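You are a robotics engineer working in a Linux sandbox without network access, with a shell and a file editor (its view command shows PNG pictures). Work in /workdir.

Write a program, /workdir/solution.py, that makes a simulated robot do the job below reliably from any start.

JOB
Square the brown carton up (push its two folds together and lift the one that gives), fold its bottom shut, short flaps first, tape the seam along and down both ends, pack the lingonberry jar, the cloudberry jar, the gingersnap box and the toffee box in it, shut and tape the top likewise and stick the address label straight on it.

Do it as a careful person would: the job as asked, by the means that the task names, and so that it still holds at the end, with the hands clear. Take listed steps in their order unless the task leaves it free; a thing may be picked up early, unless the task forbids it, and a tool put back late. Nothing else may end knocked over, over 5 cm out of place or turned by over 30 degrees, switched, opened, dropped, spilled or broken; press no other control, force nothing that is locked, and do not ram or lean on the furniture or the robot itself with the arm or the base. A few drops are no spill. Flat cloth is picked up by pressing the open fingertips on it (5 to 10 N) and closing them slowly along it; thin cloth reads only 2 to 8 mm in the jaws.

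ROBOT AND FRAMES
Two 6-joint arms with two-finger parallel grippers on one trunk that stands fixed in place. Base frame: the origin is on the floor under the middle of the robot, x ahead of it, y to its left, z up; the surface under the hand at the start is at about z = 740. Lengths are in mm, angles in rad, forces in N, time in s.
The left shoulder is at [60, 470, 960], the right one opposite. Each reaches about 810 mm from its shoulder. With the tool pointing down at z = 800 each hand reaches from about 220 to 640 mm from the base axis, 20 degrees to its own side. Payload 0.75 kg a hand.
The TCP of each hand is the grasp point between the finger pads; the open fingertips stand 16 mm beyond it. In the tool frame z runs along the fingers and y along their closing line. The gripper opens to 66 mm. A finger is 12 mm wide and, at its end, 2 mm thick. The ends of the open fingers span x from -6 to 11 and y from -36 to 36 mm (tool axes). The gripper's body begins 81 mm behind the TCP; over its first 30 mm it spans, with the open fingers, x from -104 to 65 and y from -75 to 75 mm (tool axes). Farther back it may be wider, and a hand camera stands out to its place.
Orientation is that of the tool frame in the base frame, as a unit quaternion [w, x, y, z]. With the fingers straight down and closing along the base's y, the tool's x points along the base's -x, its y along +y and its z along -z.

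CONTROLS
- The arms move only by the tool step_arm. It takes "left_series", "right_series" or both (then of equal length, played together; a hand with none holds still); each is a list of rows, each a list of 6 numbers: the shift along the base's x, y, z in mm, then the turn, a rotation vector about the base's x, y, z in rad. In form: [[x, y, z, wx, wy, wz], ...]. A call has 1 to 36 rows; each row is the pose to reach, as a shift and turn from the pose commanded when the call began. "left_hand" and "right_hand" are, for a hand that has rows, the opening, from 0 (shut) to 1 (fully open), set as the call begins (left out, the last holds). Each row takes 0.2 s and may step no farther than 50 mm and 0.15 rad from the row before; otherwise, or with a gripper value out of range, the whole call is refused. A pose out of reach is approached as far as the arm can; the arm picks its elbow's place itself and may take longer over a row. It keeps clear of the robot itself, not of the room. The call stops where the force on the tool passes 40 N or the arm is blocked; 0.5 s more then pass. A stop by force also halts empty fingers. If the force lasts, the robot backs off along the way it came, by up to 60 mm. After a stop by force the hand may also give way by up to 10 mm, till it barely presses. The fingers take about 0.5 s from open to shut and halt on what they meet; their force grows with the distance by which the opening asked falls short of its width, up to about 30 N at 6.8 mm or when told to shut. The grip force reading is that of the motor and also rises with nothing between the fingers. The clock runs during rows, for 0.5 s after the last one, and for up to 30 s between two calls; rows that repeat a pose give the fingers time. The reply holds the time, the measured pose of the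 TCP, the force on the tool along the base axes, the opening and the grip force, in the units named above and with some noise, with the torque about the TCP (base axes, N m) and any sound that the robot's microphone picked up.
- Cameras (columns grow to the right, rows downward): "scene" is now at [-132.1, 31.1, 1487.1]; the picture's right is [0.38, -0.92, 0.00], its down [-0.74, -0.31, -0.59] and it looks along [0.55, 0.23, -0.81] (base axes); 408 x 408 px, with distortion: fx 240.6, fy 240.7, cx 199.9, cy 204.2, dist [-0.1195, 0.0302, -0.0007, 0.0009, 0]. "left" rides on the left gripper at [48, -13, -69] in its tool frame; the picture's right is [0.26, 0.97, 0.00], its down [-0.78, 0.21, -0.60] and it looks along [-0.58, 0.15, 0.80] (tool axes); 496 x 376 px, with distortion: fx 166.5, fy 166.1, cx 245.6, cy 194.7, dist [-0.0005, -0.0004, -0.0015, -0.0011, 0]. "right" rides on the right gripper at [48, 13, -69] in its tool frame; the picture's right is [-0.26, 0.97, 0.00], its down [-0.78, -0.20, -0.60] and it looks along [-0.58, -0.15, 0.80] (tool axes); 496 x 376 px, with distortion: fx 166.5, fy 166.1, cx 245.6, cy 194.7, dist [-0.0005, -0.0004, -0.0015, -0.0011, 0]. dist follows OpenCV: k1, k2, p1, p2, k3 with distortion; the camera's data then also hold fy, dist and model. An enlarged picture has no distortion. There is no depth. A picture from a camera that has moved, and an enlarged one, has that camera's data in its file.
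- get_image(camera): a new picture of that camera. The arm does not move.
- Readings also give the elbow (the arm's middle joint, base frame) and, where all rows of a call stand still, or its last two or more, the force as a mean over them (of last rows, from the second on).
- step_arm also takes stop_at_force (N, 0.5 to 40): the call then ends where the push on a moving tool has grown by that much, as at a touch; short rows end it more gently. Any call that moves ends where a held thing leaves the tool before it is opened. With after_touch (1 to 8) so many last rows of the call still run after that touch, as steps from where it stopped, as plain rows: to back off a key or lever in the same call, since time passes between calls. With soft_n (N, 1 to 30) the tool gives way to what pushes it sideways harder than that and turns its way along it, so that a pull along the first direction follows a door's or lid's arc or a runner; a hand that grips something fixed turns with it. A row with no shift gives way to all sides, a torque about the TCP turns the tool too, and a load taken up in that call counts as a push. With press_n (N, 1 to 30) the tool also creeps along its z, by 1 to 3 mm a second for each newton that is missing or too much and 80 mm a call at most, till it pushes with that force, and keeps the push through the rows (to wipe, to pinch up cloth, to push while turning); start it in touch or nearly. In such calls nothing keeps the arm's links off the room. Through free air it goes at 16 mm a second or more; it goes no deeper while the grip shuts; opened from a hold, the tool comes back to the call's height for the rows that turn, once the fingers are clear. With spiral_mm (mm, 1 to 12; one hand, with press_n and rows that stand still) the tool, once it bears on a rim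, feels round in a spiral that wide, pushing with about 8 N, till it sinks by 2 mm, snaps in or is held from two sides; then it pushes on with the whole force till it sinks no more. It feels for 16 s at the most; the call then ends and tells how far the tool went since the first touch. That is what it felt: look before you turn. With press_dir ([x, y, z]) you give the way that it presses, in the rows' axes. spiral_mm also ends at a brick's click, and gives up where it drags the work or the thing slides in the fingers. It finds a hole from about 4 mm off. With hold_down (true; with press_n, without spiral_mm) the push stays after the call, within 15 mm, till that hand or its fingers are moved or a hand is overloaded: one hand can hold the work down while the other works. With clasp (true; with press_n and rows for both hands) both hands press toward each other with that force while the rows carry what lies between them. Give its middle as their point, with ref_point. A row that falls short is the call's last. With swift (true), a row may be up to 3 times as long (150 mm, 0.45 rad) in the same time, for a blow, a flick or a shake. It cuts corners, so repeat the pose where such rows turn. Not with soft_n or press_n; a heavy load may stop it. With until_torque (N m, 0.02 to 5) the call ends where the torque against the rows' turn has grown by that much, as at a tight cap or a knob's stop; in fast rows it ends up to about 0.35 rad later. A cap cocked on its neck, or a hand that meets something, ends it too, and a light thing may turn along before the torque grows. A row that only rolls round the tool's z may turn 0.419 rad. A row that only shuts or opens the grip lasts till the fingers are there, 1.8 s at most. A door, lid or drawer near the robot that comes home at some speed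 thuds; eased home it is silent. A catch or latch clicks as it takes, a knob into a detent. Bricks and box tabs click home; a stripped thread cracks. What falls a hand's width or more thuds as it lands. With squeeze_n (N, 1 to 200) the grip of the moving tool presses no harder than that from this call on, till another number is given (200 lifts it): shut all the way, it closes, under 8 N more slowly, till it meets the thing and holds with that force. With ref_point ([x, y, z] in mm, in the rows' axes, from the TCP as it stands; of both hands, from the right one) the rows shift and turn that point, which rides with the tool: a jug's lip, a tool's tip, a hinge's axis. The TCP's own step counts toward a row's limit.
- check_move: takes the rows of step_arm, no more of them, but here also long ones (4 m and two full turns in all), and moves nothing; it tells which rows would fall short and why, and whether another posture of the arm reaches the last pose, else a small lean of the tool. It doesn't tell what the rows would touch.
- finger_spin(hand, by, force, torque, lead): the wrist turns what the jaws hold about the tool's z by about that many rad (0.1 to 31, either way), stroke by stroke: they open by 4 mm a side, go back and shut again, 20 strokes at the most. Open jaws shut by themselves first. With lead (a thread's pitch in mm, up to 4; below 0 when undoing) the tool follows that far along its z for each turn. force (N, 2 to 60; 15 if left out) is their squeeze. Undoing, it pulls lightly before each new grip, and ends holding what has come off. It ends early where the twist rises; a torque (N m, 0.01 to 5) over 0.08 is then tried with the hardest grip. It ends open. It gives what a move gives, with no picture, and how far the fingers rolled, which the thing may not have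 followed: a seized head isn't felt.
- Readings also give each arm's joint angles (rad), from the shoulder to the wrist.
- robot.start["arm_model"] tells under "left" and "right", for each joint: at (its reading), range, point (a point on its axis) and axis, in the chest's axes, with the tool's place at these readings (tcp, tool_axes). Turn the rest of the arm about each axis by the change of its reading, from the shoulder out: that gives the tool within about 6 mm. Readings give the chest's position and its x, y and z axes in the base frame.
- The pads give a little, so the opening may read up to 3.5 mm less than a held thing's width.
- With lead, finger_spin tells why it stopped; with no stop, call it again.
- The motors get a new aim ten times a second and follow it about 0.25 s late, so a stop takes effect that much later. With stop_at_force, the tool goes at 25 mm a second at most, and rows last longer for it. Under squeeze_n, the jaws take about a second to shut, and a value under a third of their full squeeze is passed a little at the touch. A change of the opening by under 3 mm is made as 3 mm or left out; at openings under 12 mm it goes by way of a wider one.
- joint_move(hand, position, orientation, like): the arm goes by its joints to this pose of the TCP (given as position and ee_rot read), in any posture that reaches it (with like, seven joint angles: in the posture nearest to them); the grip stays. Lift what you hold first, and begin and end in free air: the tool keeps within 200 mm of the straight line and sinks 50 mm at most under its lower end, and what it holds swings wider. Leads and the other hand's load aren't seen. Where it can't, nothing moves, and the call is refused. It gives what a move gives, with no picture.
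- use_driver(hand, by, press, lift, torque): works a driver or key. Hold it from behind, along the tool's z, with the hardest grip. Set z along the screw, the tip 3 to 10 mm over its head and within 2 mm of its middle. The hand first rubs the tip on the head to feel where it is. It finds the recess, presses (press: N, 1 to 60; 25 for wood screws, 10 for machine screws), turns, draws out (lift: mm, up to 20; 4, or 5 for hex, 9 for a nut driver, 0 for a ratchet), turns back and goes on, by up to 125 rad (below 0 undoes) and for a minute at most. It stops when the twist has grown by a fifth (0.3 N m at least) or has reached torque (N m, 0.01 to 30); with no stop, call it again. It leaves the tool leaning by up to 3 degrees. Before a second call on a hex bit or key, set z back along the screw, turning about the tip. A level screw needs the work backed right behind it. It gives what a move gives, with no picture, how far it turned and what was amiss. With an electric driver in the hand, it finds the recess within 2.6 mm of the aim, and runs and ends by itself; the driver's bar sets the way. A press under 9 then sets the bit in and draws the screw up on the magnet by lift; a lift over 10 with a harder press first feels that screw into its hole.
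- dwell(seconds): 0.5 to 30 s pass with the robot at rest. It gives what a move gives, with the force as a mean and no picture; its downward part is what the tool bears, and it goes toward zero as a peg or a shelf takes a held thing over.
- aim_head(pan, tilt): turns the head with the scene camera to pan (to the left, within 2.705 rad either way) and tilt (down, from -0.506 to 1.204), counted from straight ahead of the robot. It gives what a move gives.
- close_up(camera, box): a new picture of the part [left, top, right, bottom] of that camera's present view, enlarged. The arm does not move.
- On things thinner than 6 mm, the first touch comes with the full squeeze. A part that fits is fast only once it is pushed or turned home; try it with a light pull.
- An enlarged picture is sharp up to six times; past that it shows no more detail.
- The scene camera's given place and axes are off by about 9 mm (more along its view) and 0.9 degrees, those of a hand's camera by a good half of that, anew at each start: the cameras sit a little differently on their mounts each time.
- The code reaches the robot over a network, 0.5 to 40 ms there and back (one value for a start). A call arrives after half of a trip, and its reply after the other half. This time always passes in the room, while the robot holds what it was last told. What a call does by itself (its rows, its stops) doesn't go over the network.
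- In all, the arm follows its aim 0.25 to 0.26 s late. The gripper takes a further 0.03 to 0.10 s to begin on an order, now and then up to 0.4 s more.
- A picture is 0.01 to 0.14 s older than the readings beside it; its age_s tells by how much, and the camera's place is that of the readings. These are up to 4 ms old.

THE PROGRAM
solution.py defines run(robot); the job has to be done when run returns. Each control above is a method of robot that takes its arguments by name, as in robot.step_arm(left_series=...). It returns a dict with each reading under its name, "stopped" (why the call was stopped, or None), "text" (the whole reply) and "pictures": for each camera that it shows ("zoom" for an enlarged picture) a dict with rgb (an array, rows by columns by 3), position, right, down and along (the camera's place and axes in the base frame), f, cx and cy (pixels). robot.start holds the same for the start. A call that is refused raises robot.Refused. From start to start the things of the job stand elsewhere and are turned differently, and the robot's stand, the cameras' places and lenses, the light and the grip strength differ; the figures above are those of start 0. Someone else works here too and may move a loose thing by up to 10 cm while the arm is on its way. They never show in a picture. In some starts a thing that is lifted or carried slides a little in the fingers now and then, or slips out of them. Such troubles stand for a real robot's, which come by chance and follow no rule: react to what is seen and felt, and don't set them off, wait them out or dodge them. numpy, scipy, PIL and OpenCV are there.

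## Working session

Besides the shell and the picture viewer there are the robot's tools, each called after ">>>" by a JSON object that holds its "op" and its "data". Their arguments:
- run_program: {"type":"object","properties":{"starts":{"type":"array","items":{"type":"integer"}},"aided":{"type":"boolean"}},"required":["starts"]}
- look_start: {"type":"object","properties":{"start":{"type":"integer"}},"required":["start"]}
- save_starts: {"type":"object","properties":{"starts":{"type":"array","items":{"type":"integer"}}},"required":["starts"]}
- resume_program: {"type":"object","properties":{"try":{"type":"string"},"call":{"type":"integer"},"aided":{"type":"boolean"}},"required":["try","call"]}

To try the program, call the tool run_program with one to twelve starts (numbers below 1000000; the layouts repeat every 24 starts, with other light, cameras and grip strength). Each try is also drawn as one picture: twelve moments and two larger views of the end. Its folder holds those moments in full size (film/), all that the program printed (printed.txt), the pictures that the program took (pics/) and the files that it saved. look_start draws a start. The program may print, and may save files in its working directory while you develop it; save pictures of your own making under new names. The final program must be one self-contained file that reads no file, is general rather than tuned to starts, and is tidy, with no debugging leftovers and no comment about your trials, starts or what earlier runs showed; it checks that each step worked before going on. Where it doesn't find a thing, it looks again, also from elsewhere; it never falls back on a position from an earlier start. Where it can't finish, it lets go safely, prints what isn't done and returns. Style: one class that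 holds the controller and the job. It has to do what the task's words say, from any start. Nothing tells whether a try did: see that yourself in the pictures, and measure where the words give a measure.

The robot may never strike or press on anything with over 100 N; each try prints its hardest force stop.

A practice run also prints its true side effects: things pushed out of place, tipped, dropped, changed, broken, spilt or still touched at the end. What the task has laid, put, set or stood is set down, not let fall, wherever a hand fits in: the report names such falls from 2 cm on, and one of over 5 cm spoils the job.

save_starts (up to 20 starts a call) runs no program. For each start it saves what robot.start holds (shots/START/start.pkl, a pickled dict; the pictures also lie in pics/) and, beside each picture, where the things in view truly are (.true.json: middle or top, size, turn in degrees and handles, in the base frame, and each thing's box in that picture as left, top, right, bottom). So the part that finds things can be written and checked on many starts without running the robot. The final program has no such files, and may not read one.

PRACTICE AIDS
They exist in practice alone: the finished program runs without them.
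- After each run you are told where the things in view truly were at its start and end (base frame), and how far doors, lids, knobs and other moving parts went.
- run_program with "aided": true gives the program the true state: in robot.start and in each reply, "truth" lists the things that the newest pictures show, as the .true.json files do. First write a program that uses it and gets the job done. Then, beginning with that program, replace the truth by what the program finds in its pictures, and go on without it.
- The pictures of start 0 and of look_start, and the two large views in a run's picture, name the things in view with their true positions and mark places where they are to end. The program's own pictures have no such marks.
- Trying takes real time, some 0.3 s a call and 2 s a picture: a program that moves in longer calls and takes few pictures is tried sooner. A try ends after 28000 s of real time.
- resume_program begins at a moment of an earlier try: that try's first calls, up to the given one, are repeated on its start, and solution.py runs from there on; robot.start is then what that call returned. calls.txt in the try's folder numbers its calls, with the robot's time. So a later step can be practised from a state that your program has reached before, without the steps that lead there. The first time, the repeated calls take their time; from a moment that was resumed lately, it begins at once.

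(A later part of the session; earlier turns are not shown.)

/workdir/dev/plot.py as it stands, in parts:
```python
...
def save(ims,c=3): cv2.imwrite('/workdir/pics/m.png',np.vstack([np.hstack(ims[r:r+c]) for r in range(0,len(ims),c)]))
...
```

```bash
cd /workdir/dev; cat c3_plan.py; cat c8_look.py
```

```text
class Planner:
    BODY = [block((-300, -640, 0), (178, 640, 838))] + [block((-90, y - 110, 800), (135, y + 110, 1000)) for y in (-470, 470)]
    PALM = [block((-38, -76, -101), (19, 76, -76)), block((-115, -22, -141), (-38, 22, -95)),
            block((19, -30, -92), (65, 30, -72)), block((-32, -38, -137), (24, 38, -101)),
            block((-28, -30, -225), (28, 30, -137))]
    PALM_SKIN = skin(PALM, 26)
    FOREARM = skin([block((-30, -32, -28), (290, 32, 28))], 45)

    # -------------------------------------------------------------- planning

    @staticmethod
    def finger_points(opening):
        """Points on the fingers, and which of them belong to the tips."""
        points = []
        for z in (16, 4, -8, -21, -34, -48, -62, -76):
            low, high = np.interp(z, (-57, 16), (-27, -2)), np.interp(z, (-57, 16), (27, 11))
            for y in (opening / 2, min(76, opening / 2 + 3 + 0.466 * (16 - z))):
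                points += [(x, s * y, z) for x in (low, high) for s in (1, -1)]
        points = np.array(points)
        return points, points[:, 2] > -25

    def arm_boxes(self, hand, q, opening=None, held=None):
        elbow, _, upper, fore, _, _ = arm_frames(hand, q)
        half = (self.opening[hand] if opening is None else opening) / 2
        fingers = [block((-13, -half - 14, -10), (16, half + 14, 16)), block((-27, -half - 38, -76), (27, half + 38, -10))]
        return (placed(forward(hand, q), self.PALM + fingers + (self.held[hand] if held is None else held))
                + placed((elbow, fore), [block((-35, -35, -32), (300, 35, 32))])
                + placed((shoulder_of(hand), upper), [block((-35, -50, 0), (80, 50, 330))]))

    def obstacles(self, *without):
        return self.BODY + [b for name, boxes in self.world.items() if name not in without for b in boxes]

    def clearance(self, hand, track, avoid, touch=None, opening=None, held=None):
        """The arm's least distance from the boxes and the table at each posture.
        With `touch`, the fingertips and what they hold may meet those boxes and the table."""
        elbow, wrist, upper, fore, _, axes = arm_frames(hand, np.asarray(track))
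        ahead = np.cross(upper[..., 1], UP)
        fingers, tips = self.finger_points(self.opening[hand] if opening is None else opening)
        held = self.held[hand] if held is None else held
        ends = np.concatenate([fingers[tips]] + ([skin(held, 24)] if held else []))
        turned = np.swapaxes(axes, 1, 2)
        origin = (wrist + 200 * axes[..., 2])[:, None]
        body = origin + np.concatenate([fingers[~tips], self.PALM_SKIN]) @ turned
        ends = origin + ends @ turned
        forearm = elbow[:, None] + self.FOREARM @ np.swapaxes(fore, 1, 2)
        strict = avoid + list(touch or ())
        least = np.min([gaps(body, strict), gaps(forearm, strict), body[..., 2].min(axis=1) - TABLE,
                        gaps(ends, avoid), np.einsum('ij,ij->i', wrist - shoulder_of(hand), ahead) - 70], axis=0)
        if hand == 'right' and self.grasp is not None:      # the gun would swivel in a steep hand
            least = np.minimum(least, 300 * (0.66 - np.abs(axes[:, 2, 2])))
        return least if touch is not None else np.minimum(least, ends[..., 2].min(axis=1) - TABLE)

    def rate(self, paths, avoid, touch=None, openings=None, held=None, beat=-np.inf, bends=None):
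        """How well the hands can follow their poses: the least room (mm) to limits and obstacles, and the tracks."""
        openings, held, score, tracks = openings or {}, held or {}, 40.0, {}
        options = {}
        for hand, poses in subdivide(paths, 30, 0.17).items():
            options[hand] = []
            for bend in (bends[hand],) if bends else (1, -1):
                track, room = inverse(hand, *poses, bend)
                room = room.min() - 60 * max(0.0, np.abs(np.diff(track, axis=0)).max() - 0.5) - 4 * (bend < 0)
                options[hand].append((room, bend, track))
            score = min(score, max(options[hand])[0])
        for hand, found in options.items():
            if score <= beat:
                return score, None
            tracks[hand] = max(found)[2]
            score = min(score, self.clearance(hand, tracks[hand], avoid, touch, openings.get(hand), held.get(hand)).min())
        if len(tracks) == 2 and score > beat:
            for k in np.unique(np.linspace(0, len(tracks['left']) - 1, 6).astype(int)):
                right = self.arm_boxes('right', tracks['right'][k], openings.get('right'), held.get('right'))
                score = min(score, 12 + self.clearance('left', tracks['left'][k:k + 1], [], right, openings.get('left'), []).min())
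        return score, tracks

    def choose(self, variants, avoid, touch=None, enough=20.0, beat=-np.inf, **options):
        """The best of (key, paths) pairs, or the first with enough room: its room, key, paths and tracks.
        Hands that don't depend on each other come with their own (key, path) pairs; a tuple holds groups of variants."""
        best = (beat, None, None, None)
        if isinstance(variants, tuple):
            for group in variants:
                if best[0] < enough:
                    best = max(best, self.choose(group, avoid, touch, enough, best[0], **options), key=lambda b: b[0])
            return best
        if isinstance(variants, dict):
            found = {}
            for hand, own in variants.items():
                found[hand] = self.choose(((key, {hand: path}) for key, path in own), avoid, touch, enough, beat, **options)
                if found[hand][2] is None:
                    return best
            variants = [({h: f[1] for h, f in found.items()}, {h: f[2][h] for h, f in found.items()})]
        for key, paths in variants:
            score, tracks = self.rate(paths, avoid, touch, beat=best[0] + 0.5, **options)
            if score > best[0] + 0.5:
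                best = (score, key, paths, tracks)
                if score >= enough:
                    break
        return best

    def free_way(self, hand, goal, avoid, opening):
        """Postures from the arm's present one to `goal` between which it is clear of everything."""
        for options in ((28, 1.5, 0), (16, 1.5, 0), (22, 4, 250), (12, 8, 400), (6, 14, 800)):
            way = self.search_way(hand, goal, avoid, opening, *options)
            if way is not None:
                return way
        raise Failed(f'the {hand} arm finds no free way')

    def search_way(self, hand, goal, avoid, opening, margin, give, tries):
        start = self.aim[hand]
        ends = self.clearance(hand, [start, goal], avoid, opening=opening)
        ends = np.minimum(np.maximum(ends - give, np.minimum(ends - 1.5, 1)), margin)
        tips = forward(hand, np.array([start, goal]))[0]

        def clear(a, b):
            way = np.linspace(a, b, 2 + int(np.abs((b - a) * (1.3, 1.3, 1, 0.5, 0.6, 0.4)).sum() / 0.04))
            away = np.linalg.norm(forward(hand, way)[0][:, None] - tips, axis=2)
            need = np.minimum((ends + np.maximum(away - 15, 0) * margin / 200).min(axis=1), margin)
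            for part in (slice(None, None, 5), slice(None)):
                if (self.clearance(hand, way[part], avoid, opening=opening) < need[part]).any():
                    return False
            return True

        def exits(q):
            """Postures just above or behind one."""
            pose, found = forward(hand, q), [q]
            for up, back in ((50, 0), (0, 60), (60, 60), (130, 0), (130, 90), (220, 40)):
                near, room = inverse(hand, *raised(backed(pose, back), up), np.sign(q[4]))
                if room > 0 and np.abs(near - q).max() < 1.2:
                    found.append(near)
            found += [q + vec(0, -lift, 0, 0, 0, 0) for lift in (0.2, 0.45, 0.8) if q[1] - lift > -1.2]
            return [e for e in found if e is q or clear(q, e)]

        def length(way):
            return np.abs(np.diff(way, axis=0) * (1.3, 1.3, 1, 0.5, 0.6, 0.5)).max(axis=1).sum() + 0.03 * len(way)

        def nearest(tree, q):
            return tree[np.argmin(np.linalg.norm((np.array([branch[-1] for branch in tree]) - q) * (1.3, 1.3, 1, 0.5, 0.6, 0.4), axis=1))]

        if clear(start, goal):
            return [goal]
        first, last = exits(start), exits(goal)
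        for way in sorted(([start, a, b, goal] for a in first for b in last), key=length):
            if clear(way[1], way[2]):
                return way[1:]
        random = np.random.default_rng(tries)
        trees = [[start, q] for q in first], [[goal, q] for q in last]
        for attempt in range(tries):
            own, other = trees[attempt % 2], trees[1 - attempt % 2]
            target = (start + goal) / 2 + vec(0, -0.35, -0.2, 0, 0, 0) + random.normal(size=6) * (0.5, 0.35, 0.45, 1, 0.9, 0.6)
            target = np.clip(target, JOINT_RANGE[:, 0] + 0.2, JOINT_RANGE[:, 1] - 0.2)
            branch = nearest(own, target)
            q = branch[-1] + (target - branch[-1]) * min(1, 0.6 / length([branch[-1], target]))
            if clear(branch[-1], q):
                own.append(branch + [q])
                if clear(q, nearest(other, q)[-1]):
                    way = (own[-1] + nearest(other, q)[::-1])[::1 - 2 * (attempt % 2)]
                    kept = [0]
                    while kept[-1] < len(way) - 1:
                        kept.append(next(k for k in range(len(way) - 1, 0, -1) if k == kept[-1] + 1 or clear(way[kept[-1]], way[k])))
                    return [way[k] for k in kept[1:]]
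        return None

    def sweep(self, hand, way, pace):
        """A track through postures, easing in and out."""
        way = np.array([self.aim[hand], *way])
        fine = np.concatenate([way[:1]] + [np.linspace(a, b, 25)[1:] for a, b in zip(way, way[1:])])
        p, r = forward(hand, fine)
        steps = np.max([np.linalg.norm(np.diff(p, axis=0), axis=1) / 42, np.abs(np.diff(fine, axis=0)).max(axis=1) / 0.14,
                        np.linalg.norm(turn_of(r[1:] @ np.swapaxes(r[:-1], 1, 2)), axis=1) / 0.125], axis=0)
        rows = np.r_[0, np.cumsum(steps + 1e-6)] / pace
        marks = np.r_[np.linspace(0, rows[-1], math.ceil(rows[-1]) + 1)[1:-1], rows[-1] - min(0.3, rows[-1] / 3), rows[-1]]
        return list(np.column_stack([np.interp(marks, rows, fine[:, j]) for j in range(6)]))

    def travel(self, goals, grips=None, pace=1.0, without=()):
        """Go to joint angles through free air, both arms at once where they keep clear of each other."""
        grips, avoid = grips or {}, self.obstacles(*without)
        widths = {**self.opening, **grips}
        if len(goals) == 2:
            tracks = {h: self.sweep(h, self.free_way(h, q, avoid, widths[h]), pace) for h, q in goals.items()}
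            pairs = [[t[min(k, len(t) - 1)] for t in (tracks['left'], tracks['right'])]
                     for k in range(max(len(t) for t in tracks.values()))]
            apart = [self.clearance('left', [a], self.arm_boxes('right', b), opening=66)[0] for a, b in pairs]
            bent = all(np.abs(np.array(t)[:, 4]).min() > 0.1 for t in tracks.values())
            if bent and min(apart) >= min(25, apart[0] - 2, apart[-1] - 2) and self.play(tracks, grips):
                return self.arrive(*goals)
        for hand in sorted(goals, key=lambda h: SIDE[h] * forward(h, goals[h])[0][1]):
            others = avoid + self.arm_boxes(OTHER[hand], self.aim[OTHER[hand]])
            for _ in range(3):
                track = self.sweep(hand, self.free_way(hand, goals[hand], others, widths[hand]), pace)
                if self.swing(hand, track, {hand: grips[hand]} if hand in grips else None):
                    break
                self.resync(hand)
            else:
                raise Failed(f'the {hand} arm does not get through')
            self.arrive(hand)

    def swing(self, hand, track, grips):
        for straight, part in itertools.groupby(track[:-1], key=lambda q: abs(q[4]) < 0.22):
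            part = list(part)
            after = track[[q is part[-1] for q in track].index(True) + 1]
            if straight and after[4] * self.aim[hand][4] < 0:
                if not self.leap(hand, after):
                    return False
            elif after is not track[-1]:
                if not self.play({hand: part}, grips):
                    return False
            else:
                return self.play({hand: part + [after]}, grips)
        return self.play({hand: track[-1:]}, grips)

    def arrive(self, *hands):
        for hand in hands:
            if not self.held[hand]:
                self.take_in(hand, 0.8 if np.linalg.norm(self.lag(hand)) > 3 else 0.25)

    def posture(self, hand, pose):
        (q, room), (flipped, other) = inverse(hand, *pose, 1), inverse(hand, *pose, -1)
        if max(room, other) < 0:
            raise Failed(f'the {hand} hand cannot reach {np.round(pose[0])}')
        return q if room > 0 else flipped

    def park(self, *hands, pace=1.0):
        goals = {h: self.posture(h, (vec(300, -520 * SIDE[h], 1090), DOWN)) for h in hands}
        goals = {h: q for h, q in goals.items() if np.abs(q - self.aim[h]).max() > 0.05}
        self.travel(goals, pace=pace)


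def leaning(carton):
    """What may have become of a carton that was to be squared up."""
    return [changed(carton, lean=lean) for lean in (2, 20, 35, 50, 65, 88)]


def open_flaps(carton):
    """The upper flaps whose angles can be seen."""
    if carton['top'] is None or min(carton['upper']) > 75:
        return ()
    return (0, 2) if carton['upper'][0] > 30 else (0, 2, 1, 3)


class Checks:
    PINCH = GUN_PINCH[0], rx(90)        # the gun can slide and swivel in this plane between the jaws
    GUN_EDGES = np.concatenate([circle(40, 8.5, 24.5, 55, 60), circle(40, 8.5, 26, 37.5, 60), polyline((-153, -26, 15), (-153, -10, 15), step=2),
                                *[polyline((-45, y, 13), (-149, y, 13), step=9) for y in (-29, -7)]])

    # ------------------------------------------------------ looking and checking

    def look(self, point, width):
        return self.prepared(self.corrected('scene', self.zoom(point, width)))

    def look_by(self, hand):
        return self.prepared(self.corrected(hand, self.picture(hand)), hand)

    def views_from_above(self, point):
        """Pictures from the hands: over a point, and then over the rest of the table."""
        spots = sorted(itertools.product((430,), range(-600, 601, 240)), key=lambda s: abs(s[1] - point[1]))
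        for x, y in [(np.clip(point[0], 300, 560), point[1]), *spots]:
            hand = 'left' if y > 0 else 'right'
            with contextlib.suppress(Failed):
                pose = vec(x, y, TABLE + 260), tool(bearing(vec(x, y, 0) - shoulder_of(hand)), 80)
                self.begin({hand: self.posture(hand, pose)}, 66)
                yield self.look_by(hand)

    def set_carton(self, carton):
        self.carton = carton
        self.world['carton'] = carton_boxes(carton)

    def set_grasp(self, grasp):
        self.grasp = grasp
        self.held['right'] = [] if grasp is None else placed(grasp, GUN)

    def see_carton(self, *others):
        """Find the carton, which is about as it is thought to be, or else as in one of the other guesses."""
        guesses, screens = [self.carton, *others], self.screens()
        for width, reach, swing in ((450, 40, 12), (800, 170, 40), (1300, 400, 90)):
            view, found = self.look(guesses[0]['frame'][0], width), []
            for guess in guesses:
                found.append(self.fit_carton(view, guess, reach, swing, open_flaps(guess), screens))
                if found[-1][0] > 0.5:
                    break
            score, carton = max(found, key=lambda f: f[0])
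            if width > 450 or np.linalg.norm(carton['frame'][0] - guesses[0]['frame'][0]) > 70:
                score, carton = self.fit_carton(self.look(carton['frame'][0], 450), carton, 15, 5, open_flaps(carton), screens)
            self.note_carton(width, score, carton, found)
            if score > 0.37:
                return self.set_carton(changed(carton, lean=max(carton['lean'], 1.5)))
        raise Failed('the carton is not to be seen')

    def carton_fit(self, view, carton, reach, swing):
        """The score and floor frame of the carton, as far as the arms let it be seen; None if they hide it."""
        edges = carton_edges(carton)
        edges = edges[~hidden(view['position'], edges[:, :3], self.screens() + sheets(carton))]
        if len(edges) < 50:
            return None
        return self.align([(view, (moved(relative(carton['floor'], (np.zeros(3), np.eye(3))), edges), {}))], carton['floor'], reach, swing)

    def confirm_carton(self):
        """With the hands near the carton, check that it still is where it was seen."""
        view = self.look(self.carton['frame'][0], 520)
        found = self.carton_fit(view, self.carton, 6, 2)
        self.note_confirm(view, found)
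        if found and found[0] < 0.3 and self.carton_fit(view, self.carton, 110, 25)[0] > found[0] + 0.1:
            raise Failed('the carton has been moved')

    def has_opened(self):
        view = self.look(self.carton['frame'][0], 450)
        scores = [(self.carton_fit(view, changed(self.carton, lean=lean), (50, 15), 10) or (0,))[0] for lean in (30, 35, 40)]
        self.note_opened(view, scores)
        return max(scores) > 0.41

    def seek(self, view, name, frame, reach):
        """The score and frame of a thing near a frame; a jar isn't sought where the other one stands."""
        if 'jar' in name:
            twin = self.things[ITEMS[5 - ITEMS.index(name)]][0]
            lid = project(view, circle(*twin[:2], twin[2] + 33, 25)[:, :3]).clip(-2000, 2000).astype(np.int32)
            view = {**view, 'layers': {}, **{k: cv2.fillConvexPoly(view[k].copy(), lid, (0, 0, 0)) for k in ('colours', 'edges')}}
        return self.align([(view, marks_of(name))], frame, reach, 0 if 'jar' in name else min(90, 6 + reach / 3))

    def see(self, name):
        """Look for a thing where it was, then farther round, and then with the hands."""
        def views():
            for width, reach in ((260, 15), (600, 150), (1400, 600)):
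                yield self.look(old[0], width + 2 * size), reach
            for view in self.views_from_above(old[0]):
                yield view, 220
            self.park(*HANDS)

        old = self.things[name]
        size = np.abs(marks_of(name)[0][:, :2]).max()
        for view, reach in views():
            middle = old[0] if reach != 220 else on_level(view, (view['cx'], view['cy']), old[0][2])[0]
            score, frame = self.seek(view, name, (middle, old[1]), reach)
            if name in ITEMS:
                level = TABLE + 8 * (gaps(vec(*frame[0][:2], TABLE + 4)[None, None], self.world.get('board', []))[0] < 0)
                frame = on_level(view, project(view, frame[0]), level + SIZES[name][2] / 2)[0], frame[1]
            if reach > 15:
                score, frame = self.seek(view if reach == 220 else self.look(frame[0], 260 + 2 * size), name, frame, 12)
            self.note_thing(name, 'see%d' % reach, view, score, frame)
            if score > 0.45:
                return self.set_thing(name, frame)
        raise Failed(f'the {name} is not to be seen')

    def confirm(self, name, hand=None):
        """With a hand near a thing, check that it still is where it was seen; gives the small shift that is left."""
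        old = self.things[name]
        view = self.look_by(hand) if hand else self.look(old[0], 400)
        score, frame = self.seek(view, name, old, 10)
        self.note_thing(name, 'confirm', view, score, frame)
        if score > 0.4:
            return frame[0] - old[0]
        if hand:
            self.confirm(name)
        elif self.seek(view, name, old, 120)[0] > max(0.4, score + 0.1):
            raise Failed(f'the {name} has been moved')
        return np.zeros(3)

    def see_grasp(self, from_head=False):
        """See how the tape gun lies in the hand."""
        if self.width('right') < HANDLE - 8:
            raise Failed('the tape gun has slipped out')
        gun, back = within(self.pose('right'), self.grasp), relative(self.PINCH, (np.zeros(3), np.eye(3)))
        view, edges = self.look_by('right'), moved(back, self.GUN_EDGES)
        points = moved(gun, self.GUN_EDGES)[:, :3]
        shown = (project(view, points).min(axis=1) > 5) & ((points - view['position']) @ view['along'] > 10)
        sights = [(view, (edges[shown], {}))] + ([(self.look(gun[0], 400), (edges, {}))] if from_head else [])
        for swing in (20, 50):
            score, frame = self.align(sights, within(gun, self.PINCH), (16, 10), swing)
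            self.note_grasp(score, relative(self.pose('right'), within(frame, back)), view)
            if score > 0.38:
                return self.set_grasp(relative(self.pose('right'), within(frame, back)))
        return None

    def is_taped(self):
        """Whether the flaps are shut, and the tape lies along the seam and down the left end."""
        top, view = self.carton['top'], self.look(self.carton['frame'][0], 380)
        self.note_tape(view)
        return min(self.carton['upper']) > 75

    def find_label(self):
        view = self.look(self.carton['frame'][0], 380)
        marks = rectangle(-57, -38, 57, 38, 0, 8), {'white': rectangle(-53, -34, 53, 34, 0, 20)}
        score, frame = self.align([(view, marks)], within(self.carton['floor'], (vec(0, LABEL_PLACE, UPRIGHT), np.eye(3))), 45, 30)
        self.note_label(view, score, frame)
        return score > 0.45

    def take_stock(self):
        """After a mishap: see where everything is now, and plan anew round what has moved."""
        before = {**self.things, 'carton': self.carton['floor']}
        flat = self.carton['top'] is None and not self.taped
        self.see_carton(*(leaning(self.carton) if flat else [self.with_flaps(a, 0, 2) for a in (0, 48)] + [self.with_flaps(90, *range(4))]))
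        for name in ('gun', 'label', *ITEMS[len(self.packed):]):
            with contextlib.suppress(Failed):
                self.see(name)
        for name, frame in {**self.things, 'carton': self.carton['floor']}.items():
            if np.linalg.norm(frame[0] - before[name][0]) > 15:
                self.places = {k: v for k, v in self.places.items() if k == 'gun' or (k != 'flat' and name == 'carton')}
```

```bash
cd /workdir/dev; cat dev.py; cat f1.py; cat mk.py; cat lq.sh; sed -n 255,262p c4_shape.py
```

```text
import pickle, time, json, os
np.set_printoptions(precision=1, suppress=True, linewidth=170)
TRACE=[]
class Dev:
    n=0
    def call(self,name,**k):
        self.n+=1
        try: r=super().call(name,**k)
        except self.robot.Refused as e: print('REFUSED',name,str(e)[:200]); raise
        if not hasattr(self,'truth'): self.truth={}
        self.take_truth(r)
        if 'left_position' in r: TRACE.append(dict(n=self.n,name=name,t=r['time_s'],stop=r['stopped'],heard=self.heard(),floor=(self.carton or {}).get('floor'),**{h:dict(q=self.joints(h),aim=self.aim[h].copy(),read=self.read_joints(h),slack=self.slack[h].copy(),trim=self.trim[h].copy(),err=self.joint_error[h].copy(),moved=h+'_series' in k,F=np.array(r[h+'_ft_force']),T=np.array(r[h+'_wrist_torque']),w=r[h+'_gripper_width']) for h in HANDS}))
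        if r.get('stopped'): print('STOP',self.n,r['stopped'][:90])
        for l in r['text'].split('\n'):
            if not l.startswith(('time_s','left_','right_','chest','head pan','left joints','right joints','picture','truth','taken','stops so far','stopped in')) and 'heard: rip' not in l and 'times; it has' not in l and l.strip() and name!='check_move' and not self.mock(): print('  >>',self.n,l[:200])
        return r
    def take_truth(self,r):
        if r.get('truth'):
            self.fresh=set()
            for t in r['truth']:
                if getattr(self,'gauge',None):
                    a,d=self.gauge; t=dict(t); f=lambda p:[round(float(v),1) for v in rz(a)@vec(*p)+d]
                    if 'centre' in t: t['centre']=f(t['centre'])
                    if 'yaw' in t: t['yaw']=round(t['yaw']+a,1)
                    if t.get('handles'): t['handles']=[f(h) for h in t['handles']]
                k=t['name'].replace('brown carton ','').replace('brown ',''); self.truth[k]=t; self.fresh.add(k)
    def free_way(self,hand,goal,*a):
        t=time.time(); w=super().free_way(hand,goal,*a)
        if getattr(self,'verbose',0) or time.time()-t>3: print('   way',hand,'%.1fs'%(time.time()-t),*[np.degrees(q).round().astype(int) for q in [self.aim[hand]]+w])
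        return w
    def show(self,*hs,tag=''):
        for h in hs:
            p,R=self.pose(h)
            print(self.n,tag,h[0],'p',p,'lag',self.lag(h),'rot',np.degrees(turn_of(self.aimed(h)[1]@R.T)),'F',np.round(self.reading[h+'_ft_force']),'w',self.width(h),self.reading[h+'_gripper_force'])
    def dump(self,name):
        pickle.dump({k:v for k,v in self.__dict__.items() if k not in('robot','reading','heard','ties','log','last','choose') and not callable(v)},open(name+'.pkl','wb'))
LEAF={0:(175,116,318,117),1:(241,96,385,83),2:(185,92,325,71),3:(218,71,362,50),4:(215,94,357,80),5:(216,85,357,86),6:(218,64,358,80),7:(234,104,378,84),8:(233,55,372,90),9:(215,87,357,89),10:(210,107,348,81),11:(184,105,322,122),12:(172,100,307,128),13:(255,103,395,77),14:(176,52,318,75),15:(217,113,355,96),16:(253,88,394,98),17:(215,107,355,103),18:(162,81,302,63),19:(166,85,306,104),20:(230,78,370,80),21:(250,52,395,53),22:(235,82,376,101),23:(172,65,312,78)}
class Truth:
    """perception stand-ins"""
    def note(s,name,score,frame):
        k={'label':'address label','gun':'blue tape gun','board':'preserve board'}.get(name,name); t=s.truth.get(k)
        if 'jar' in k and t: t=min([s.truth[j] for j in ITEMS[2:]],key=lambda t:np.linalg.norm(frame[0]-t['centre']))
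        if s.joint_error['left'].any() and score<0.55 and name!='board': print('  ',name[:8],'%.2f'%score,*([(frame[0]-t['centre'])[:2],'' if 'jar' in k else round(wrap(yaw_of(frame)-t['yaw'],180),1)] if t else [frame[0][:2]]),end='\n' if name==ITEMS[3] else ';')
    def set_gauge(s):
        P=[(s.things[n][0][:2],vec(*s.truth[k]['centre'][:2])) for n,k in (('carton','carton'),('label','address label'),('gun','blue tape gun'),('toffee box',)*2,('gingersnap box',)*2) if n in s.things and k in s.truth]
        A,Bq=map(np.array,zip(*P)); f=lambda x:(Bq@rz(x[0])[:2,:2].T+x[1:]-A).ravel()
        x=least_squares(f,np.zeros(3),loss='cauchy').x; s.gauge=(x[0],vec(*x[1:],0))
    def mock(s): return type(s.robot).__name__=='Mock'
    def true_world(s,i):
        T=s.truth; fr=lambda t:(vec(*t['centre']),rz(t['yaw']))
        s.set_thing('board',fr(T['preserve board'])); s.things['label']=fr(T['address label'])
        s.things.update({k:fr(T[k]) for k in ITEMS})
        for k in ITEMS: s.world[k]=item_boxes(k,s.things[k])
        if 'address label' in T: s.world['label']=placed(fr(T['address label']),[block((-60,-35,-75),(60,85,0)),block((-38,-57,-2),(38,0,0))])
        s.things['gun']=fr(T['blue tape gun']); s.world['gun']=placed(s.things['gun'],GUN)
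        u=LEAF[i]; p,q=vec(900-3*u[1],700-3*u[0],TABLE),vec(900-3*u[3],700-3*u[2],TABLE)
        s.world['leaflet']=placed(((p+q)/2,rz(bearing(q-p))@rx(-15)),[block((-215,0,0),(215,20,280))])
    def true_carton(s):
        T=s.truth; c=T['carton']; yaw=c['yaw']; x,y,z=c['centre']
        t=[T[k]['now'] for k in('right wall','left wall') if k in s.fresh] or [T.get('left wall',{'now':88})['now']]; t=t[0]
        now=lambda k,e:T.get('%s %s flap'%(k,e),{'now':0})['now']
        if c['tilt']<45: return lying_carton(x,y,yaw,t)
        if c['tilt']>135:
            o=vec(x,y,0)+rz(yaw)@vec(70*cos(t),0,0); k=lying_carton(*(o-rz(yaw)@vec(70*cos(t),0,0))[:2],yaw,t,True); k['upper']=vec(*[now(a,'top') for a in('back','right','front','left')]); return k
        up=1 if z>830 else -1; o=vec(x,y,0)+rz(yaw)@vec(70*cos(t),up*71.75,0)
        if up>0: return standing_carton(o[0],o[1],yaw,BOTTOM_UP,[now(a,'bottom') for a in('front','right','back','left')],t)
        return standing_carton(o[0],o[1],yaw,UPRIGHT,[now(a,'top') for a in('back','right','front','left')],180-t)
    def record(s,tag,view,**more):
        if s.mock(): return
        view={k:v for k,v in view.items() if k not in('colours','edges','layers')}
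        cv2.imwrite('s%03d_%s.png'%(s.n,tag),view['rgb'][...,::-1])
        pickle.dump(dict(tag=tag,view=view,**more,things=dict(s.things),held=dict(s.held),wood=s.wood,truth={k:dict(v) for k,v in s.truth.items()},fresh=set(s.fresh),prior=s.carton,q={h:s.joints(h) for h in HANDS},open={h:s.width(h) for h in HANDS},grasp=s.grasp,world=dict(s.world)),open('d%03d_%s.pkl'%(s.n,tag),'wb'))
    def off(s,c):
        if 'carton' not in s.fresh: return ''
        t=s.true_carton(); r=relative(t['floor'],c['floor'])
        return ' err %s %.0f tilt %d lean %.0f %s'%(r[0][:2].round(),yaw_of(r),s.truth['carton']['tilt'],t['lean'],t['upper'].round())
    def look(s,point,width):
        s.last=super().look(point,width); return s.last
    def note_carton(s,width,score,c,found):
        s.record('carton',s.last)
        print(s.n,'%.0fs carton'%s.reading['time_s'],width,'%.2f'%score,c['floor'][0][:2].round(),round(yaw_of(c['floor'])),'lean %.0f'%c['lean'],c['upper'].round(),'|'+s.off(c))
    def note_confirm(s,view,found):
        s.record('confirm',view)
        if not found or found[0]<0.42: print(s.n,'  confirm',found and '%.2f'%found[0],s.off(s.carton))
    def note_opened(s,view,scores):
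        s.record('up',view); print(s.n,'  opened',np.round(scores,2).tolist(),s.off(s.carton))
    def note_thing(s,name,tag,view,score,frame):
        s.record('thing',view,name=name,how=tag); k={'label':'address label','gun':'blue tape gun'}.get(name,name); t=s.truth.get(k) if k in s.fresh else None
        if 'jar' in k and t: t=min([s.truth[j] for j in ITEMS[2:] if j in s.truth],key=lambda t:np.linalg.norm(frame[0]-t['centre']))
        print(s.n,'  ',tag,name[:6],'%.2f'%score,frame[0][:2].round(),*([(frame[0]-t['centre']).round(),'' if 'jar' in k else round(wrap(yaw_of(frame)-t['yaw'],180)),'tilt',t['tilt']] if t else []))
    def note_set(s,hand,name):
        if s.mock(): return
        s.record('set',s.look_by(hand),name=name,hand=hand); t=s.truth.get(name)
        if 'jar' in name and t: t=min([s.truth[j] for j in ITEMS[2:] if j in s.truth],key=lambda t:np.linalg.norm(s.things[name][0]-t['centre']))
        if t: print(s.n,'   set',name[:6],hand,relative(s.carton['floor'],(vec(*t['centre']),np.eye(3)))[0].round(),round(t['yaw']-yaw_of(s.carton['floor'])),'tilt',t['tilt'])
    def true_grasp(s):
        g=s.truth.get('blue tape gun')
        if not g or not g.get('handles') or 'blue tape gun' not in s.fresh: return None
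        C=vec(*g['centre']); d=unit(vec(*g['handles'][0])-C); p,R=s.pose('right'); y=R@GUN_GRASP[1][:,1]
        z=unit(np.cross(-d,y)); G=np.column_stack([-d,np.cross(z,-d),z])@rz(-math.degrees(math.atan2(18,94)))
        return relative((p,R),(C,G))
    def note_grasp(s,score,g,view):
        t=s.true_grasp(); s.record('grasp2',view,true=t); rl=lambda g:g[0]+g[1]@ROLLER
        print(s.n,'  grasp %.2f'%score,'turn %.0f'%np.degrees(turn_of(g[1]@GUN_GRASP[1].T))[1],'err',t and (rl(g)-rl(t)).round(),'w',s.width('right'))
    def note_tape(s,view): s.record('tape',view)
    def note_label(s,view,score,frame):
        s.record('label',view); t=s.truth.get('address label'); r=relative(s.carton['floor'],frame)
        print(s.n,'  label %.2f'%score,r[0].round(),round(yaw_of(r)),t and (relative(s.carton['floor'],(vec(*t['centre']),np.eye(3)))[0].round(),round(t['yaw']-yaw_of(s.carton['floor'])),t['tilt']))
    def pick(s,what,ways,grips,touch=(),without=(),**options):
        choose=s.choose; got=[]
        def spy(*a,**k): got.append(choose(*a,**k)); return got[-1]
        s.choose=spy
        try: return super().pick(what,ways,grips,touch,without,**options)
        finally:
            del s.choose
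            if got and got[-1][0]<9: print('   pick',what,'%.0f'%got[-1][0],str(got[-1][1])[:70])
    def next_step(s):
        t=time.process_time(); f=super().next_step(); s.dump('at%03d'%s.n)
        print('== %d %s %.0fs cpu %.0f'%(s.n,f.__name__,s.reading['time_s'],time.process_time()),*(['plan %.0f'%(time.process_time()-t)] if time.process_time()-t>5 else []))
        if (f.__name__,s.carton['top'])==UNTIL or f.__name__==UNTIL: raise KeyError('until')
        return f
    def let_everything_go(s):
        if not s.mock(): s.record('mishap',s.look(s.carton['frame'][0],600))
        s.mishaps=getattr(s,'mishaps',0)+1
        if s.mishaps>MISHAPS: raise KeyError('mishaps')
        return super().let_everything_go()
    def get_ready(s):
        if STATE: return
        if s.mock():
            s.overview=s.picture('scene'); s.true_world(layout_of(s)); s.set_carton(s.true_carton()); return
        super().get_ready()
        if s.truth: s.set_gauge()
class Mocked:
    def __getattribute__(s,name):
        if name in MOCKED and type(object.__getattribute__(s,'robot')).__name__=='Mock': return lambda *a:MOCKED[name]
        return object.__getattribute__(s,name)
    def width(s,hand):
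        return HANDLE if s.mock() and hand=='right' and s.opening[hand] in(0,HANDLE) else super().width(hand)
MOCKED=dict(see_carton=None,confirm_carton=None,has_opened=True,see=None,confirm=np.zeros(3),see_grasp=None,is_taped=True,find_label=True,has_item=True,take_stock=None)
UNTIL=None; MISHAPS=2
LAYC= {0: [434.0, 280.0], 1: [506.0, 215.0], 2: [508.0, 156.0], 3: [518.0, 107.0], 4: [507.0, 249.0], 5: [534.0, 130.0], 6: [517.0, 141.0], 7: [467.0, 62.0], 8: [518.0, 76.0], 9: [484.0, 130.0], 10: [458.0, 92.0], 11: [427.0, 140.0], 12: [446.0, 340.0], 13: [504.0, 106.0], 14: [529.0, 271.0], 15: [519.0, 170.0], 16: [474.0, 16.0], 17: [446.0, 111.0], 18: [515.0, 246.0], 19: [467.0, 262.0], 20: [537.0, 179.0], 21: [592.0, 36.0], 22: [520.0, 124.0], 23: [497.0, 199.0]}
def layout_of(b): return min(LAYC,key=lambda i:np.hypot(*(vec(*LAYC[i])-b.truth['address label']['centre'][:2])))
def quiet(f):
    def run(robot):
        import contextlib,traceback,sys
        if type(robot).__name__=='Mock': return f(robot)
        out=sys.stdout
        with open('log.txt','w',buffering=1) as o, contextlib.redirect_stdout(o):
            try: f(robot); print('END')
            except Exception as e:
                tb=traceback.extract_tb(e.__traceback__); print('EXC',repr(e),[(t.name,t.lineno) for t in tb][-5:])
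        pickle.dump(TRACE,open('trace.pkl','wb'))
        print(''.join(open('log.txt').readlines()[-1:]))
    return run
def run(robot):
    B(robot).run()
#!/usr/bin/env python3
"""mk.py exp.py [state.pkl]: builds ../solution.py for an experiment"""
import sys,glob,base64,zlib,re,py_compile
src=''.join(open(f).read() for f in sorted(glob.glob('/workdir/dev/c[0-9]*.py')))
classes=[c for c in re.findall(r'^class (\w+):',src,re.M)]
src+='\n'+open('/workdir/dev/dev.py').read()
src+='\nclass B(Mocked,Truth,Dev,%s):\n    def __init__(self,robot):\n        self.truth={}; self.fresh=set(); self.robot=robot; self.init_motion(robot); self.init_job()\n        if STATE:\n            st=pickle.load(open(STATE,"rb")); st.pop("heard",0); st["push"]={h:v for h,v in st.get("push",{}).items() if np.ndim(v)}; self.__dict__.update(st)\n            if "aim" not in st: [(self.restart(h),self.resync(h)) for h in HANDS]\n        self.take_truth(robot.start)\n'%','.join(classes[::-1])
src+='import base64,zlib\nSTATE=%r\n'%(__import__('os').path.abspath(sys.argv[2]) if len(sys.argv)>2 else None)
src+=open(sys.argv[1]).read()+'\nrun=quiet(run)\n'
open('/workdir/solution.py','w').write(src); py_compile.compile('/workdir/solution.py',doraise=True)
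#!/bin/bash
# lq.sh START [N]: the log without what went well
d=$(ls -d /workdir/runs/*_start$1 | tail -1); python3 - $d/log.txt <<'PY' | tail -${2:-40} | cut -c1-${W:-170}
import sys,re
for l in open(sys.argv[1]):
    l=l.rstrip()
    m=re.search(r'(carton 450|see15 \w+|confirm \w+|grasp) (0\.\d\d)',l)
    if m and float(m[2])>0.45 and 'tilt 9' not in l.replace('tilt 90','') and not re.search(r'turn -?[12]\d',l): continue
    if re.search(r'^ties|^missing \[\]|dwell|REFUSED joint|heard: snap|^END|opened|set \w+ left.*tilt 0',l): continue
    if l.startswith('=='): print(l.split()[2][:9]+'@'+l.split()[1],end=' '); continue
    print(l)
PY
        for dip, (hand, side), (lean, way), skew in itertools.product((50, 40), beginnings, ((90, -1), (80, 1), (90, 1), (80, -1)), (0, 12, -12)):
            other, k = OTHER[hand], 1 - side
            if top == UPRIGHT:
                hold = within(carton['floor'], reaching(vec(0, -26 * side, top - 19), tool(90 * way * side, lean), (5, 0, TIP)))
            else:
                hold = within(panels[SIDES[k], 'upper'], (vec(0, 0, 18), rz(-90 * k) @ facing(other, lean - 22 + 10 * way)))
            path = self.long_flap_path(carton, hand, side, skew, dip, 62) if top == UPRIGHT else self.astride_path(carton, hand, side, skew, dip)
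            yield (hand, side, skew, dip), {hand: path, other: [raised(hold, 85), hold]}
```

```bash
cd /workdir/dev; cat c0_geom.py | sed -n 1,269p | grep -n "^def \|^[A-Z_, ]* =" | cut -c1-170; grep -n "def " c2_cal.py c6_see.py c7_fit.py | cut -c1-170; cat mock.py | head -150
```

```text
11:HANDS = ('left', 'right')
12:SIDE = {'left': -1, 'right': 1}
13:OTHER = {'left': 'right', 'right': 'left'}
14:TABLE = 740.0
15:ITEMS = ('gingersnap box', 'toffee box', 'lingonberry jar', 'cloudberry jar')
16:UP = np.array([0.0, 0.0, 1.0])
17:DOWN = np.diag([-1.0, 1.0, -1.0])
18:FLANGE = np.array([[0.0, 0.0, 1.0], [0.0, 1.0, 0.0], [-1.0, 0.0, 0.0]])
19:JOINT_RANGE = np.array([[-3.054, 3.054], [-1.815, 1.221], [0.035, 3.106],
21:TIP = 16.0                                  # fingertips beyond the TCP
22:TOE, HEEL = (-0.5, 0, TIP), (10.0, 0, TIP)  # the corners of their ends; the heel is on the camera's side
29:def vec(*values):
33:def unit(v):
37:def turn(rotvec):
41:def turn_of(matrix):
45:def about(axis, degrees):
57:def rx(degrees):
61:def ry(degrees):
65:def rz(degrees):
69:def cos(degrees):
73:def sin(degrees):
77:def bearing(v):
81:def wrap(degrees, period=360.0):
85:def tool(heading, dip=90.0, roll=0.0):
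91:def reaching(point, axes, spot):
96:def raised(pose, by):
100:def backed(pose, by):
104:def within(frame, pose):
109:def relative(frame, pose):
113:def carrier(thing, grasp):
119:def between(a, b, part):
123:def shoulder_of(hand):
127:def arm_frames(hand, q):
137:def forward(hand, q):
142:def inverse(hand, position, axes, bend):
160:def subdivide(paths, stride, swing):
177:def joint_axes(hand, q):
185:def joint_torques(pivots, directions, point, force):
190:def arm_weight(hand, q):
198:def block(low, high):
204:def placed(frame, boxes):
208:def skin(boxes, step):
217:def gaps(points, boxes, far=60.0):
233:def project(view, points):
246:def rays(view, pixels):
255:def on_level(view, pixels, z):
260:def displaced(view, position, rotation):
265:def resample(view, points):
c2_cal.py:6:    def grain(image):
c2_cal.py:15:    def ground(self, eye):
c2_cal.py:24:    def match_grain(self, ground, view, search):
c2_cal.py:45:    def register(self, ground, view, search):
c2_cal.py:58:            def misses(x, keep):
c2_cal.py:70:    def find_fingertips(hand, pictures):
c2_cal.py:86:    def adjust(self, ties, tips):
c2_cal.py:90:        def misses(x):
c2_cal.py:110:    def calibrate(self, pictures):
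c2_cal.py:138:    def get_ready(self):
c6_see.py:15:def polyline(*corners, step=12.0):
c6_see.py:24:def rectangle(x0, y0, x1, y1, z, step=12.0):
c6_see.py:28:def circle(x, y, z, radius, count=20):
c6_see.py:32:def box_edges(box, step):
c6_see.py:39:def moved(frame, edges):
c6_see.py:43:def hidden(eye, points, boxes):
c6_see.py:54:def marks_of(name):
c6_see.py:86:    def prepared(self, view, camera='scene'):
c6_see.py:100:    def layer(view, name, blur):
c6_see.py:112:    def likeness(self, view, marks, origins, axes, coarse=0.0):
c6_see.py:119:        def read(name, points, blur):
c6_see.py:134:    def align(self, sights, frame, reach, swing):
c6_see.py:152:    def map_grid(self):
c6_see.py:157:    def mosaic(views, grid):
c6_see.py:165:    def chart(self, views):
c6_see.py:172:    def wood_colour(self, pictures):
c6_see.py:175:    def zoom(self, point, width):
c6_see.py:182:    def table_pictures(self):
c6_see.py:185:    def locate(self, view, name):
c6_see.py:196:    def find_table_edge(self, view):
c6_see.py:202:    def set_thing(self, name, frame):
c6_see.py:209:    def survey(self, pictures):
c7_fit.py:2:def changed(carton, floor=None, **parts):
c7_fit.py:10:def carton_edges(carton, like=None, only=None):
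c7_fit.py:29:def sheets(carton):
c7_fit.py:35:    def screens(self, *without):
c7_fit.py:41:    def polish(self, sights, edges_at, spread, stiffness=0.5):
c7_fit.py:59:    def flap_angle(self, view, carton, k, screens):
c7_fit.py:61:        def fit(angle):
c7_fit.py:69:    def fit_carton(self, view, carton, reach, swing, flaps, screens):
c7_fit.py:71:        def shown(edges):
c7_fit.py:74:        def varied(values):
#!/usr/bin/env python3
"""kinematic dry run of ../solution.py: mock.py START [state.pkl]"""
import sys,pickle,json,runpy,os,io,contextlib,traceback
import numpy as np
from c0_geom import *
class Refused(Exception): pass
class Mock:
    Refused=Refused
    def __init__(s,i,st):
        s.start=pickle.load(open(f'/workdir/shots/{i}/start.pkl','rb')); th={}
        for c in('scene','left','right'):
            for t in json.load(open(f'/workdir/shots/{i}/pics/000_{c}.true.json'))['things']: th[t['name']]=t
        import glob
        for f in glob.glob(f'/workdir/runs/*_start{96+i}/survey.pkl')[:1]: th.update({t['name']:t for t in pickle.load(open(f,'rb'))['truth'].values()})
        if 'blue tape gun' not in th and i==8: th['blue tape gun']={'name':'blue tape gun','centre':[427,-540,769],'yaw':-9,'tilt':0,'foot_top_z':[0,0],'handles':[]}
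        if st and st.get('truth'): th.update({t['name']:t for t in st['truth'].values()})
        s.start['truth']=list(th.values()); s.r=dict(s.start); s.pics=s.start['pictures']; s.t=0
        s.q={h:np.delete(np.array(s.r[h+'_joint angles']),2) for h in HANDS}
        if st and 'sent' in st:
            s.q=dict(st['sent']); s.start=s.rep()
    def rep(s):
        r=dict(s.r); r['time_s']=s.t; r['text']='heard: rip'
        for h in HANDS: r[h+'_joint angles']=list(np.insert(s.q[h],2,0)); r[h+'_position']=list(forward(h,s.q[h])[0])
        for h in HANDS: r[h+'_ft_force']=[0,0,min(20,5*max(0,766-forward(h,s.q[h])[0][2]))]
        return r
    def step_arm(s,**k):
        n=0
        for h in HANDS:
            if h+'_hand' in k: s.r[h+'_gripper_width']=66*k[h+'_hand']
            if h+'_series' not in k: continue
            p,R=forward(h,s.q[h]); n=len(k[h+'_series']); last=np.zeros(3),np.eye(3)
            for row in k[h+'_series']:
                T=turn(row[3:]); assert np.linalg.norm(row[:3]-last[0])<=50 and np.linalg.norm(turn_of(T@last[1].T))<=.15,'row too long'
                last=np.array(row[:3]),T
                q=min([inverse(h,p+row[:3],T@R,bd)[0] for bd in(1,-1)],key=lambda q:np.abs(q-s.q[h]).sum())
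                if (q<JOINT_RANGE[:,0]).any() or (q>JOINT_RANGE[:,1]).any() or np.linalg.norm(forward(h,q)[0]-p-row[:3])>1: q=None
                if q is None: print('MOCK unreachable',h,p+row[:3],file=sys.stderr)
                else: s.q[h]=q
        s.t+=.2*n+.5
        return s.rep()
    def joint_move(s,hand,position,orientation,like): s.q[hand]=np.delete(np.array(like),2); s.t+=2; return s.rep()
    def get_image(s,camera): return {**s.rep(),'pictures':s.pics}
    def close_up(s,camera,box): return {'text':'','stopped':None,'pictures':{'zoom':s.pics[camera]}}
    def aim_head(s,pan,tilt): return s.rep()
    def dwell(s,seconds): s.t+=seconds; return s.rep()
D='/tmp/mock/'+sys.argv[1]; os.makedirs(D,exist_ok=True)
g=runpy.run_path('/workdir/solution.py'); os.chdir(D)
m=Mock(int(sys.argv[1]),pickle.load(open(g['STATE'],'rb')) if g.get('STATE') else None)
o=io.StringIO()
for k in('SAG','RUB','RUB_LOADED','GIVE'): setattr(g['B'],k,np.zeros(6))
try:
    with contextlib.redirect_stdout(o): g['run'](m)
    print(o.getvalue()[-6500:] if len(sys.argv)>2 else '','mock ok, %.0f s'%m.t)
except Exception: print(o.getvalue()[-600:]); traceback.print_exc(limit=-5)
```

```bash
cd /workdir/dev; cat x2.py; cat ro.py; cat ../runs/088_start98/log.txt | cut -c1-200 | tail -30; ls ../runs/088_start98 | head -30
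```

```text
def run(robot):
    b=B(robot); f=b.follow
    def spy(paths,*a,**k):
        f(paths,*a,**k)
        if b.push:
            b.record('roll',b.look(b.carton['frame'][0]+vec(40,0,30),430)); T=b.truth; c=T['carton']; print(b.n,c['centre'],c['yaw'],c['tilt'],'%.0f'%b.reach_across(),[(k[:9],t['now']) for k,t in T.items() if 'now' in t and k in b.fresh and ('top' in k or 'wall' in k)])
    b.follow=spy
    b.roll_over()
import sys,glob,pickle
from c0_geom import *
np.set_printoptions(precision=0, suppress=True, linewidth=170)
d=sorted(glob.glob('/workdir/runs/*_start%s*'%sys.argv[1]))[-1]
for e in pickle.load(open(d+'/trace.pkl','rb')):
    if int(sys.argv[2])<=e['n']<=int(sys.argv[3]) and e['name']=='step_arm':
        P={h:forward(h,e[h]['q']) for h in HANDS}; A={h:forward(h,e[h]['aim']) for h in HANDS}; t={h:P[h][0]+P[h][1]@vec(5,0,16) for h in HANDS}; a={h:A[h][0]+A[h][1]@vec(5,0,16) for h in HANDS}
        x=unit(a['right']-a['left']); R=np.column_stack([x,np.cross(UP,x),UP])
        print(e['n'],t['left'],t['right'],'%.0f'%np.linalg.norm(t['left']-t['right']),'lag',*[R.T@(a[h]-t[h]) for h in HANDS],'F',*[R.T@e[h]['F'] for h in HANDS])
   pick turn the carton over 5 {'left': (30, 33), 'right': (90, 33)}
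325 [311.7, -197.4, 877.0] -45.7 90 210 [('left wall', 90.3), ('back wall', 89.7), ('left top ', 0.0), ('front top', 0.3), ('right wal', 90.3)]
327 [322.7, -199.4, 908.0] -48.7 101 210 [('left wall', 90.3), ('back wall', 89.7), ('left top ', 0.0), ('front top', 0.3), ('right wal', 90.3)]
329 [338.7, -198.3, 930.0] -52.7 112 210 [('left wall', 90.3), ('back wall', 89.7), ('left top ', 0.0), ('front top', 0.3), ('back top ', 0.5), ('right wal', 90.3)]
331 [355.7, -198.2, 946.0] -55.7 124 209 [('left wall', 90.3), ('back wall', 89.7), ('left top ', 0.0), ('front top', 0.3), ('back top ', 0.5)]
333 [375.7, -198.1, 954.0] -58.7 135 210 [('left wall', 90.3), ('back wall', 89.7), ('left top ', 0.0), ('front top', 0.3), ('back top ', 0.5)]
335 [518.3, -133.2, 885.0] -108.7 180 185 [('left wall', 90.3), ('back wall', 89.7), ('left top ', 0.0), ('front top', 0.3), ('back top ', 1.0), ('right top', 0.0), ('right wal', 90.3)]
343 661s carton 450 0.14 [ 502. -215.] -63 lean 90 [ 0. -1. -0.  1.] | err [83. 11.] 46 tilt 180 lean 90 [1. 0. 0. 0.]
345 661s carton 800 0.65 [ 519. -134.] -109 lean 90 [ 2.  4.  1. -2.] | err [0. 1.] -0 tilt 180 lean 90 [1. 0. 0. 0.]
END
calls.txt
d319_confirm.pkl
d325_roll.pkl
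d327_roll.pkl
d329_roll.pkl
d331_roll.pkl
d333_roll.pkl
d335_roll.pkl
d343_carton.pkl
d345_carton.pkl
film
film.png
log.txt
pics
printed.txt
s319_confirm.png
s325_roll.png
s327_roll.png
s329_roll.png
s331_roll.png
s333_roll.png
s335_roll.png
s343_carton.png
s345_carton.png
solution.py
trace.pkl
```

```bash
cd /workdir/dev; python3 ro.py 98 320 337; python3 - <<'EOF'
from PIL import Image
ims=[Image.open('/workdir/runs/088_start98/s%d_roll.png'%n) for n in (325,331,333,335)]
W=Image.new('RGB',(1400,1400))
for i,m in enumerate(ims): W.paste(m.resize((700,700)),(700*(i%2),700*(i//2)))
W.save('/workdir/pics/m.png')
EOF
```

```text
320 [260. -67. 870.] [ 441. -249.  877.] 257 lag [ 1. -1.  3.] [1. 0. 0.] F [-2.  2.  4.] [-8. -8.  5.]
321 [261. -69. 874.] [ 441. -249.  876.] 255 lag [-1. -0. -1.] [1. 0. 1.] F [-8. 10.  1.] [-7. -5.  6.]
322 [274. -83. 871.] [ 428. -236.  877.] 217 lag [2. 0. 2.] [-2.  1. -0.] F [-14.   9.   4.] [ 11.   9. -10.]
323 [271. -88. 872.] [ 426. -240.  879.] 217 lag [0. 6. 1.] [-4.  5. -2.] F [-28.  10.   4.] [20.  6. -7.]
324 [270. -90. 890.] [ 425. -241.  893.] 216 lag [-0.  8. -1.] [-3.  6. -0.] F [-18.   3.  -6.] [ 24.   8. -10.]
326 [286. -91. 918.] [ 435. -247.  908.] 216 lag [-1. 12. -6.] [-4.  9. -1.] F [ -4. -10.  -4.] [16. -2. -7.]
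328 [309. -88. 935.] [ 448. -252.  918.] 216 lag [-2.  8. -7.] [-5.  8. -2.] F [-3. -7. -2.] [16. -1. -9.]
330 [332. -85. 945.] [ 458. -257.  922.] 215 lag [-3.  6. -9.] [-5.  9. -2.] F [-19.   2.  -2.] [18. -2. -9.]
332 [362. -80. 943.] [ 472. -264.  919.] 216 lag [-6. -2. -9.] [-8.  8. -2.] F [-28.  -3.   5.] [14. -7. -4.]
334 [388. -77. 933.] [ 471. -246.  914.] 190 lag [-7. -6. -8.] [16.  7. -7.] F [-13.  -3.   2.] [ -5. -12.   3.]
336 [382. -77. 931.] [ 484. -255.  908.] 206 lag [-5. -1. -5.] [ 3.  1. -1.] F [ 2. -1.  3.] [ -7. -11.   3.]
337 [371. -55. 929.] [ 493. -276.  905.] 254 lag [-2. -1. -1.] [1. 1. 0.] F [16.  2. -3.] [ -8. -11.   4.]
```

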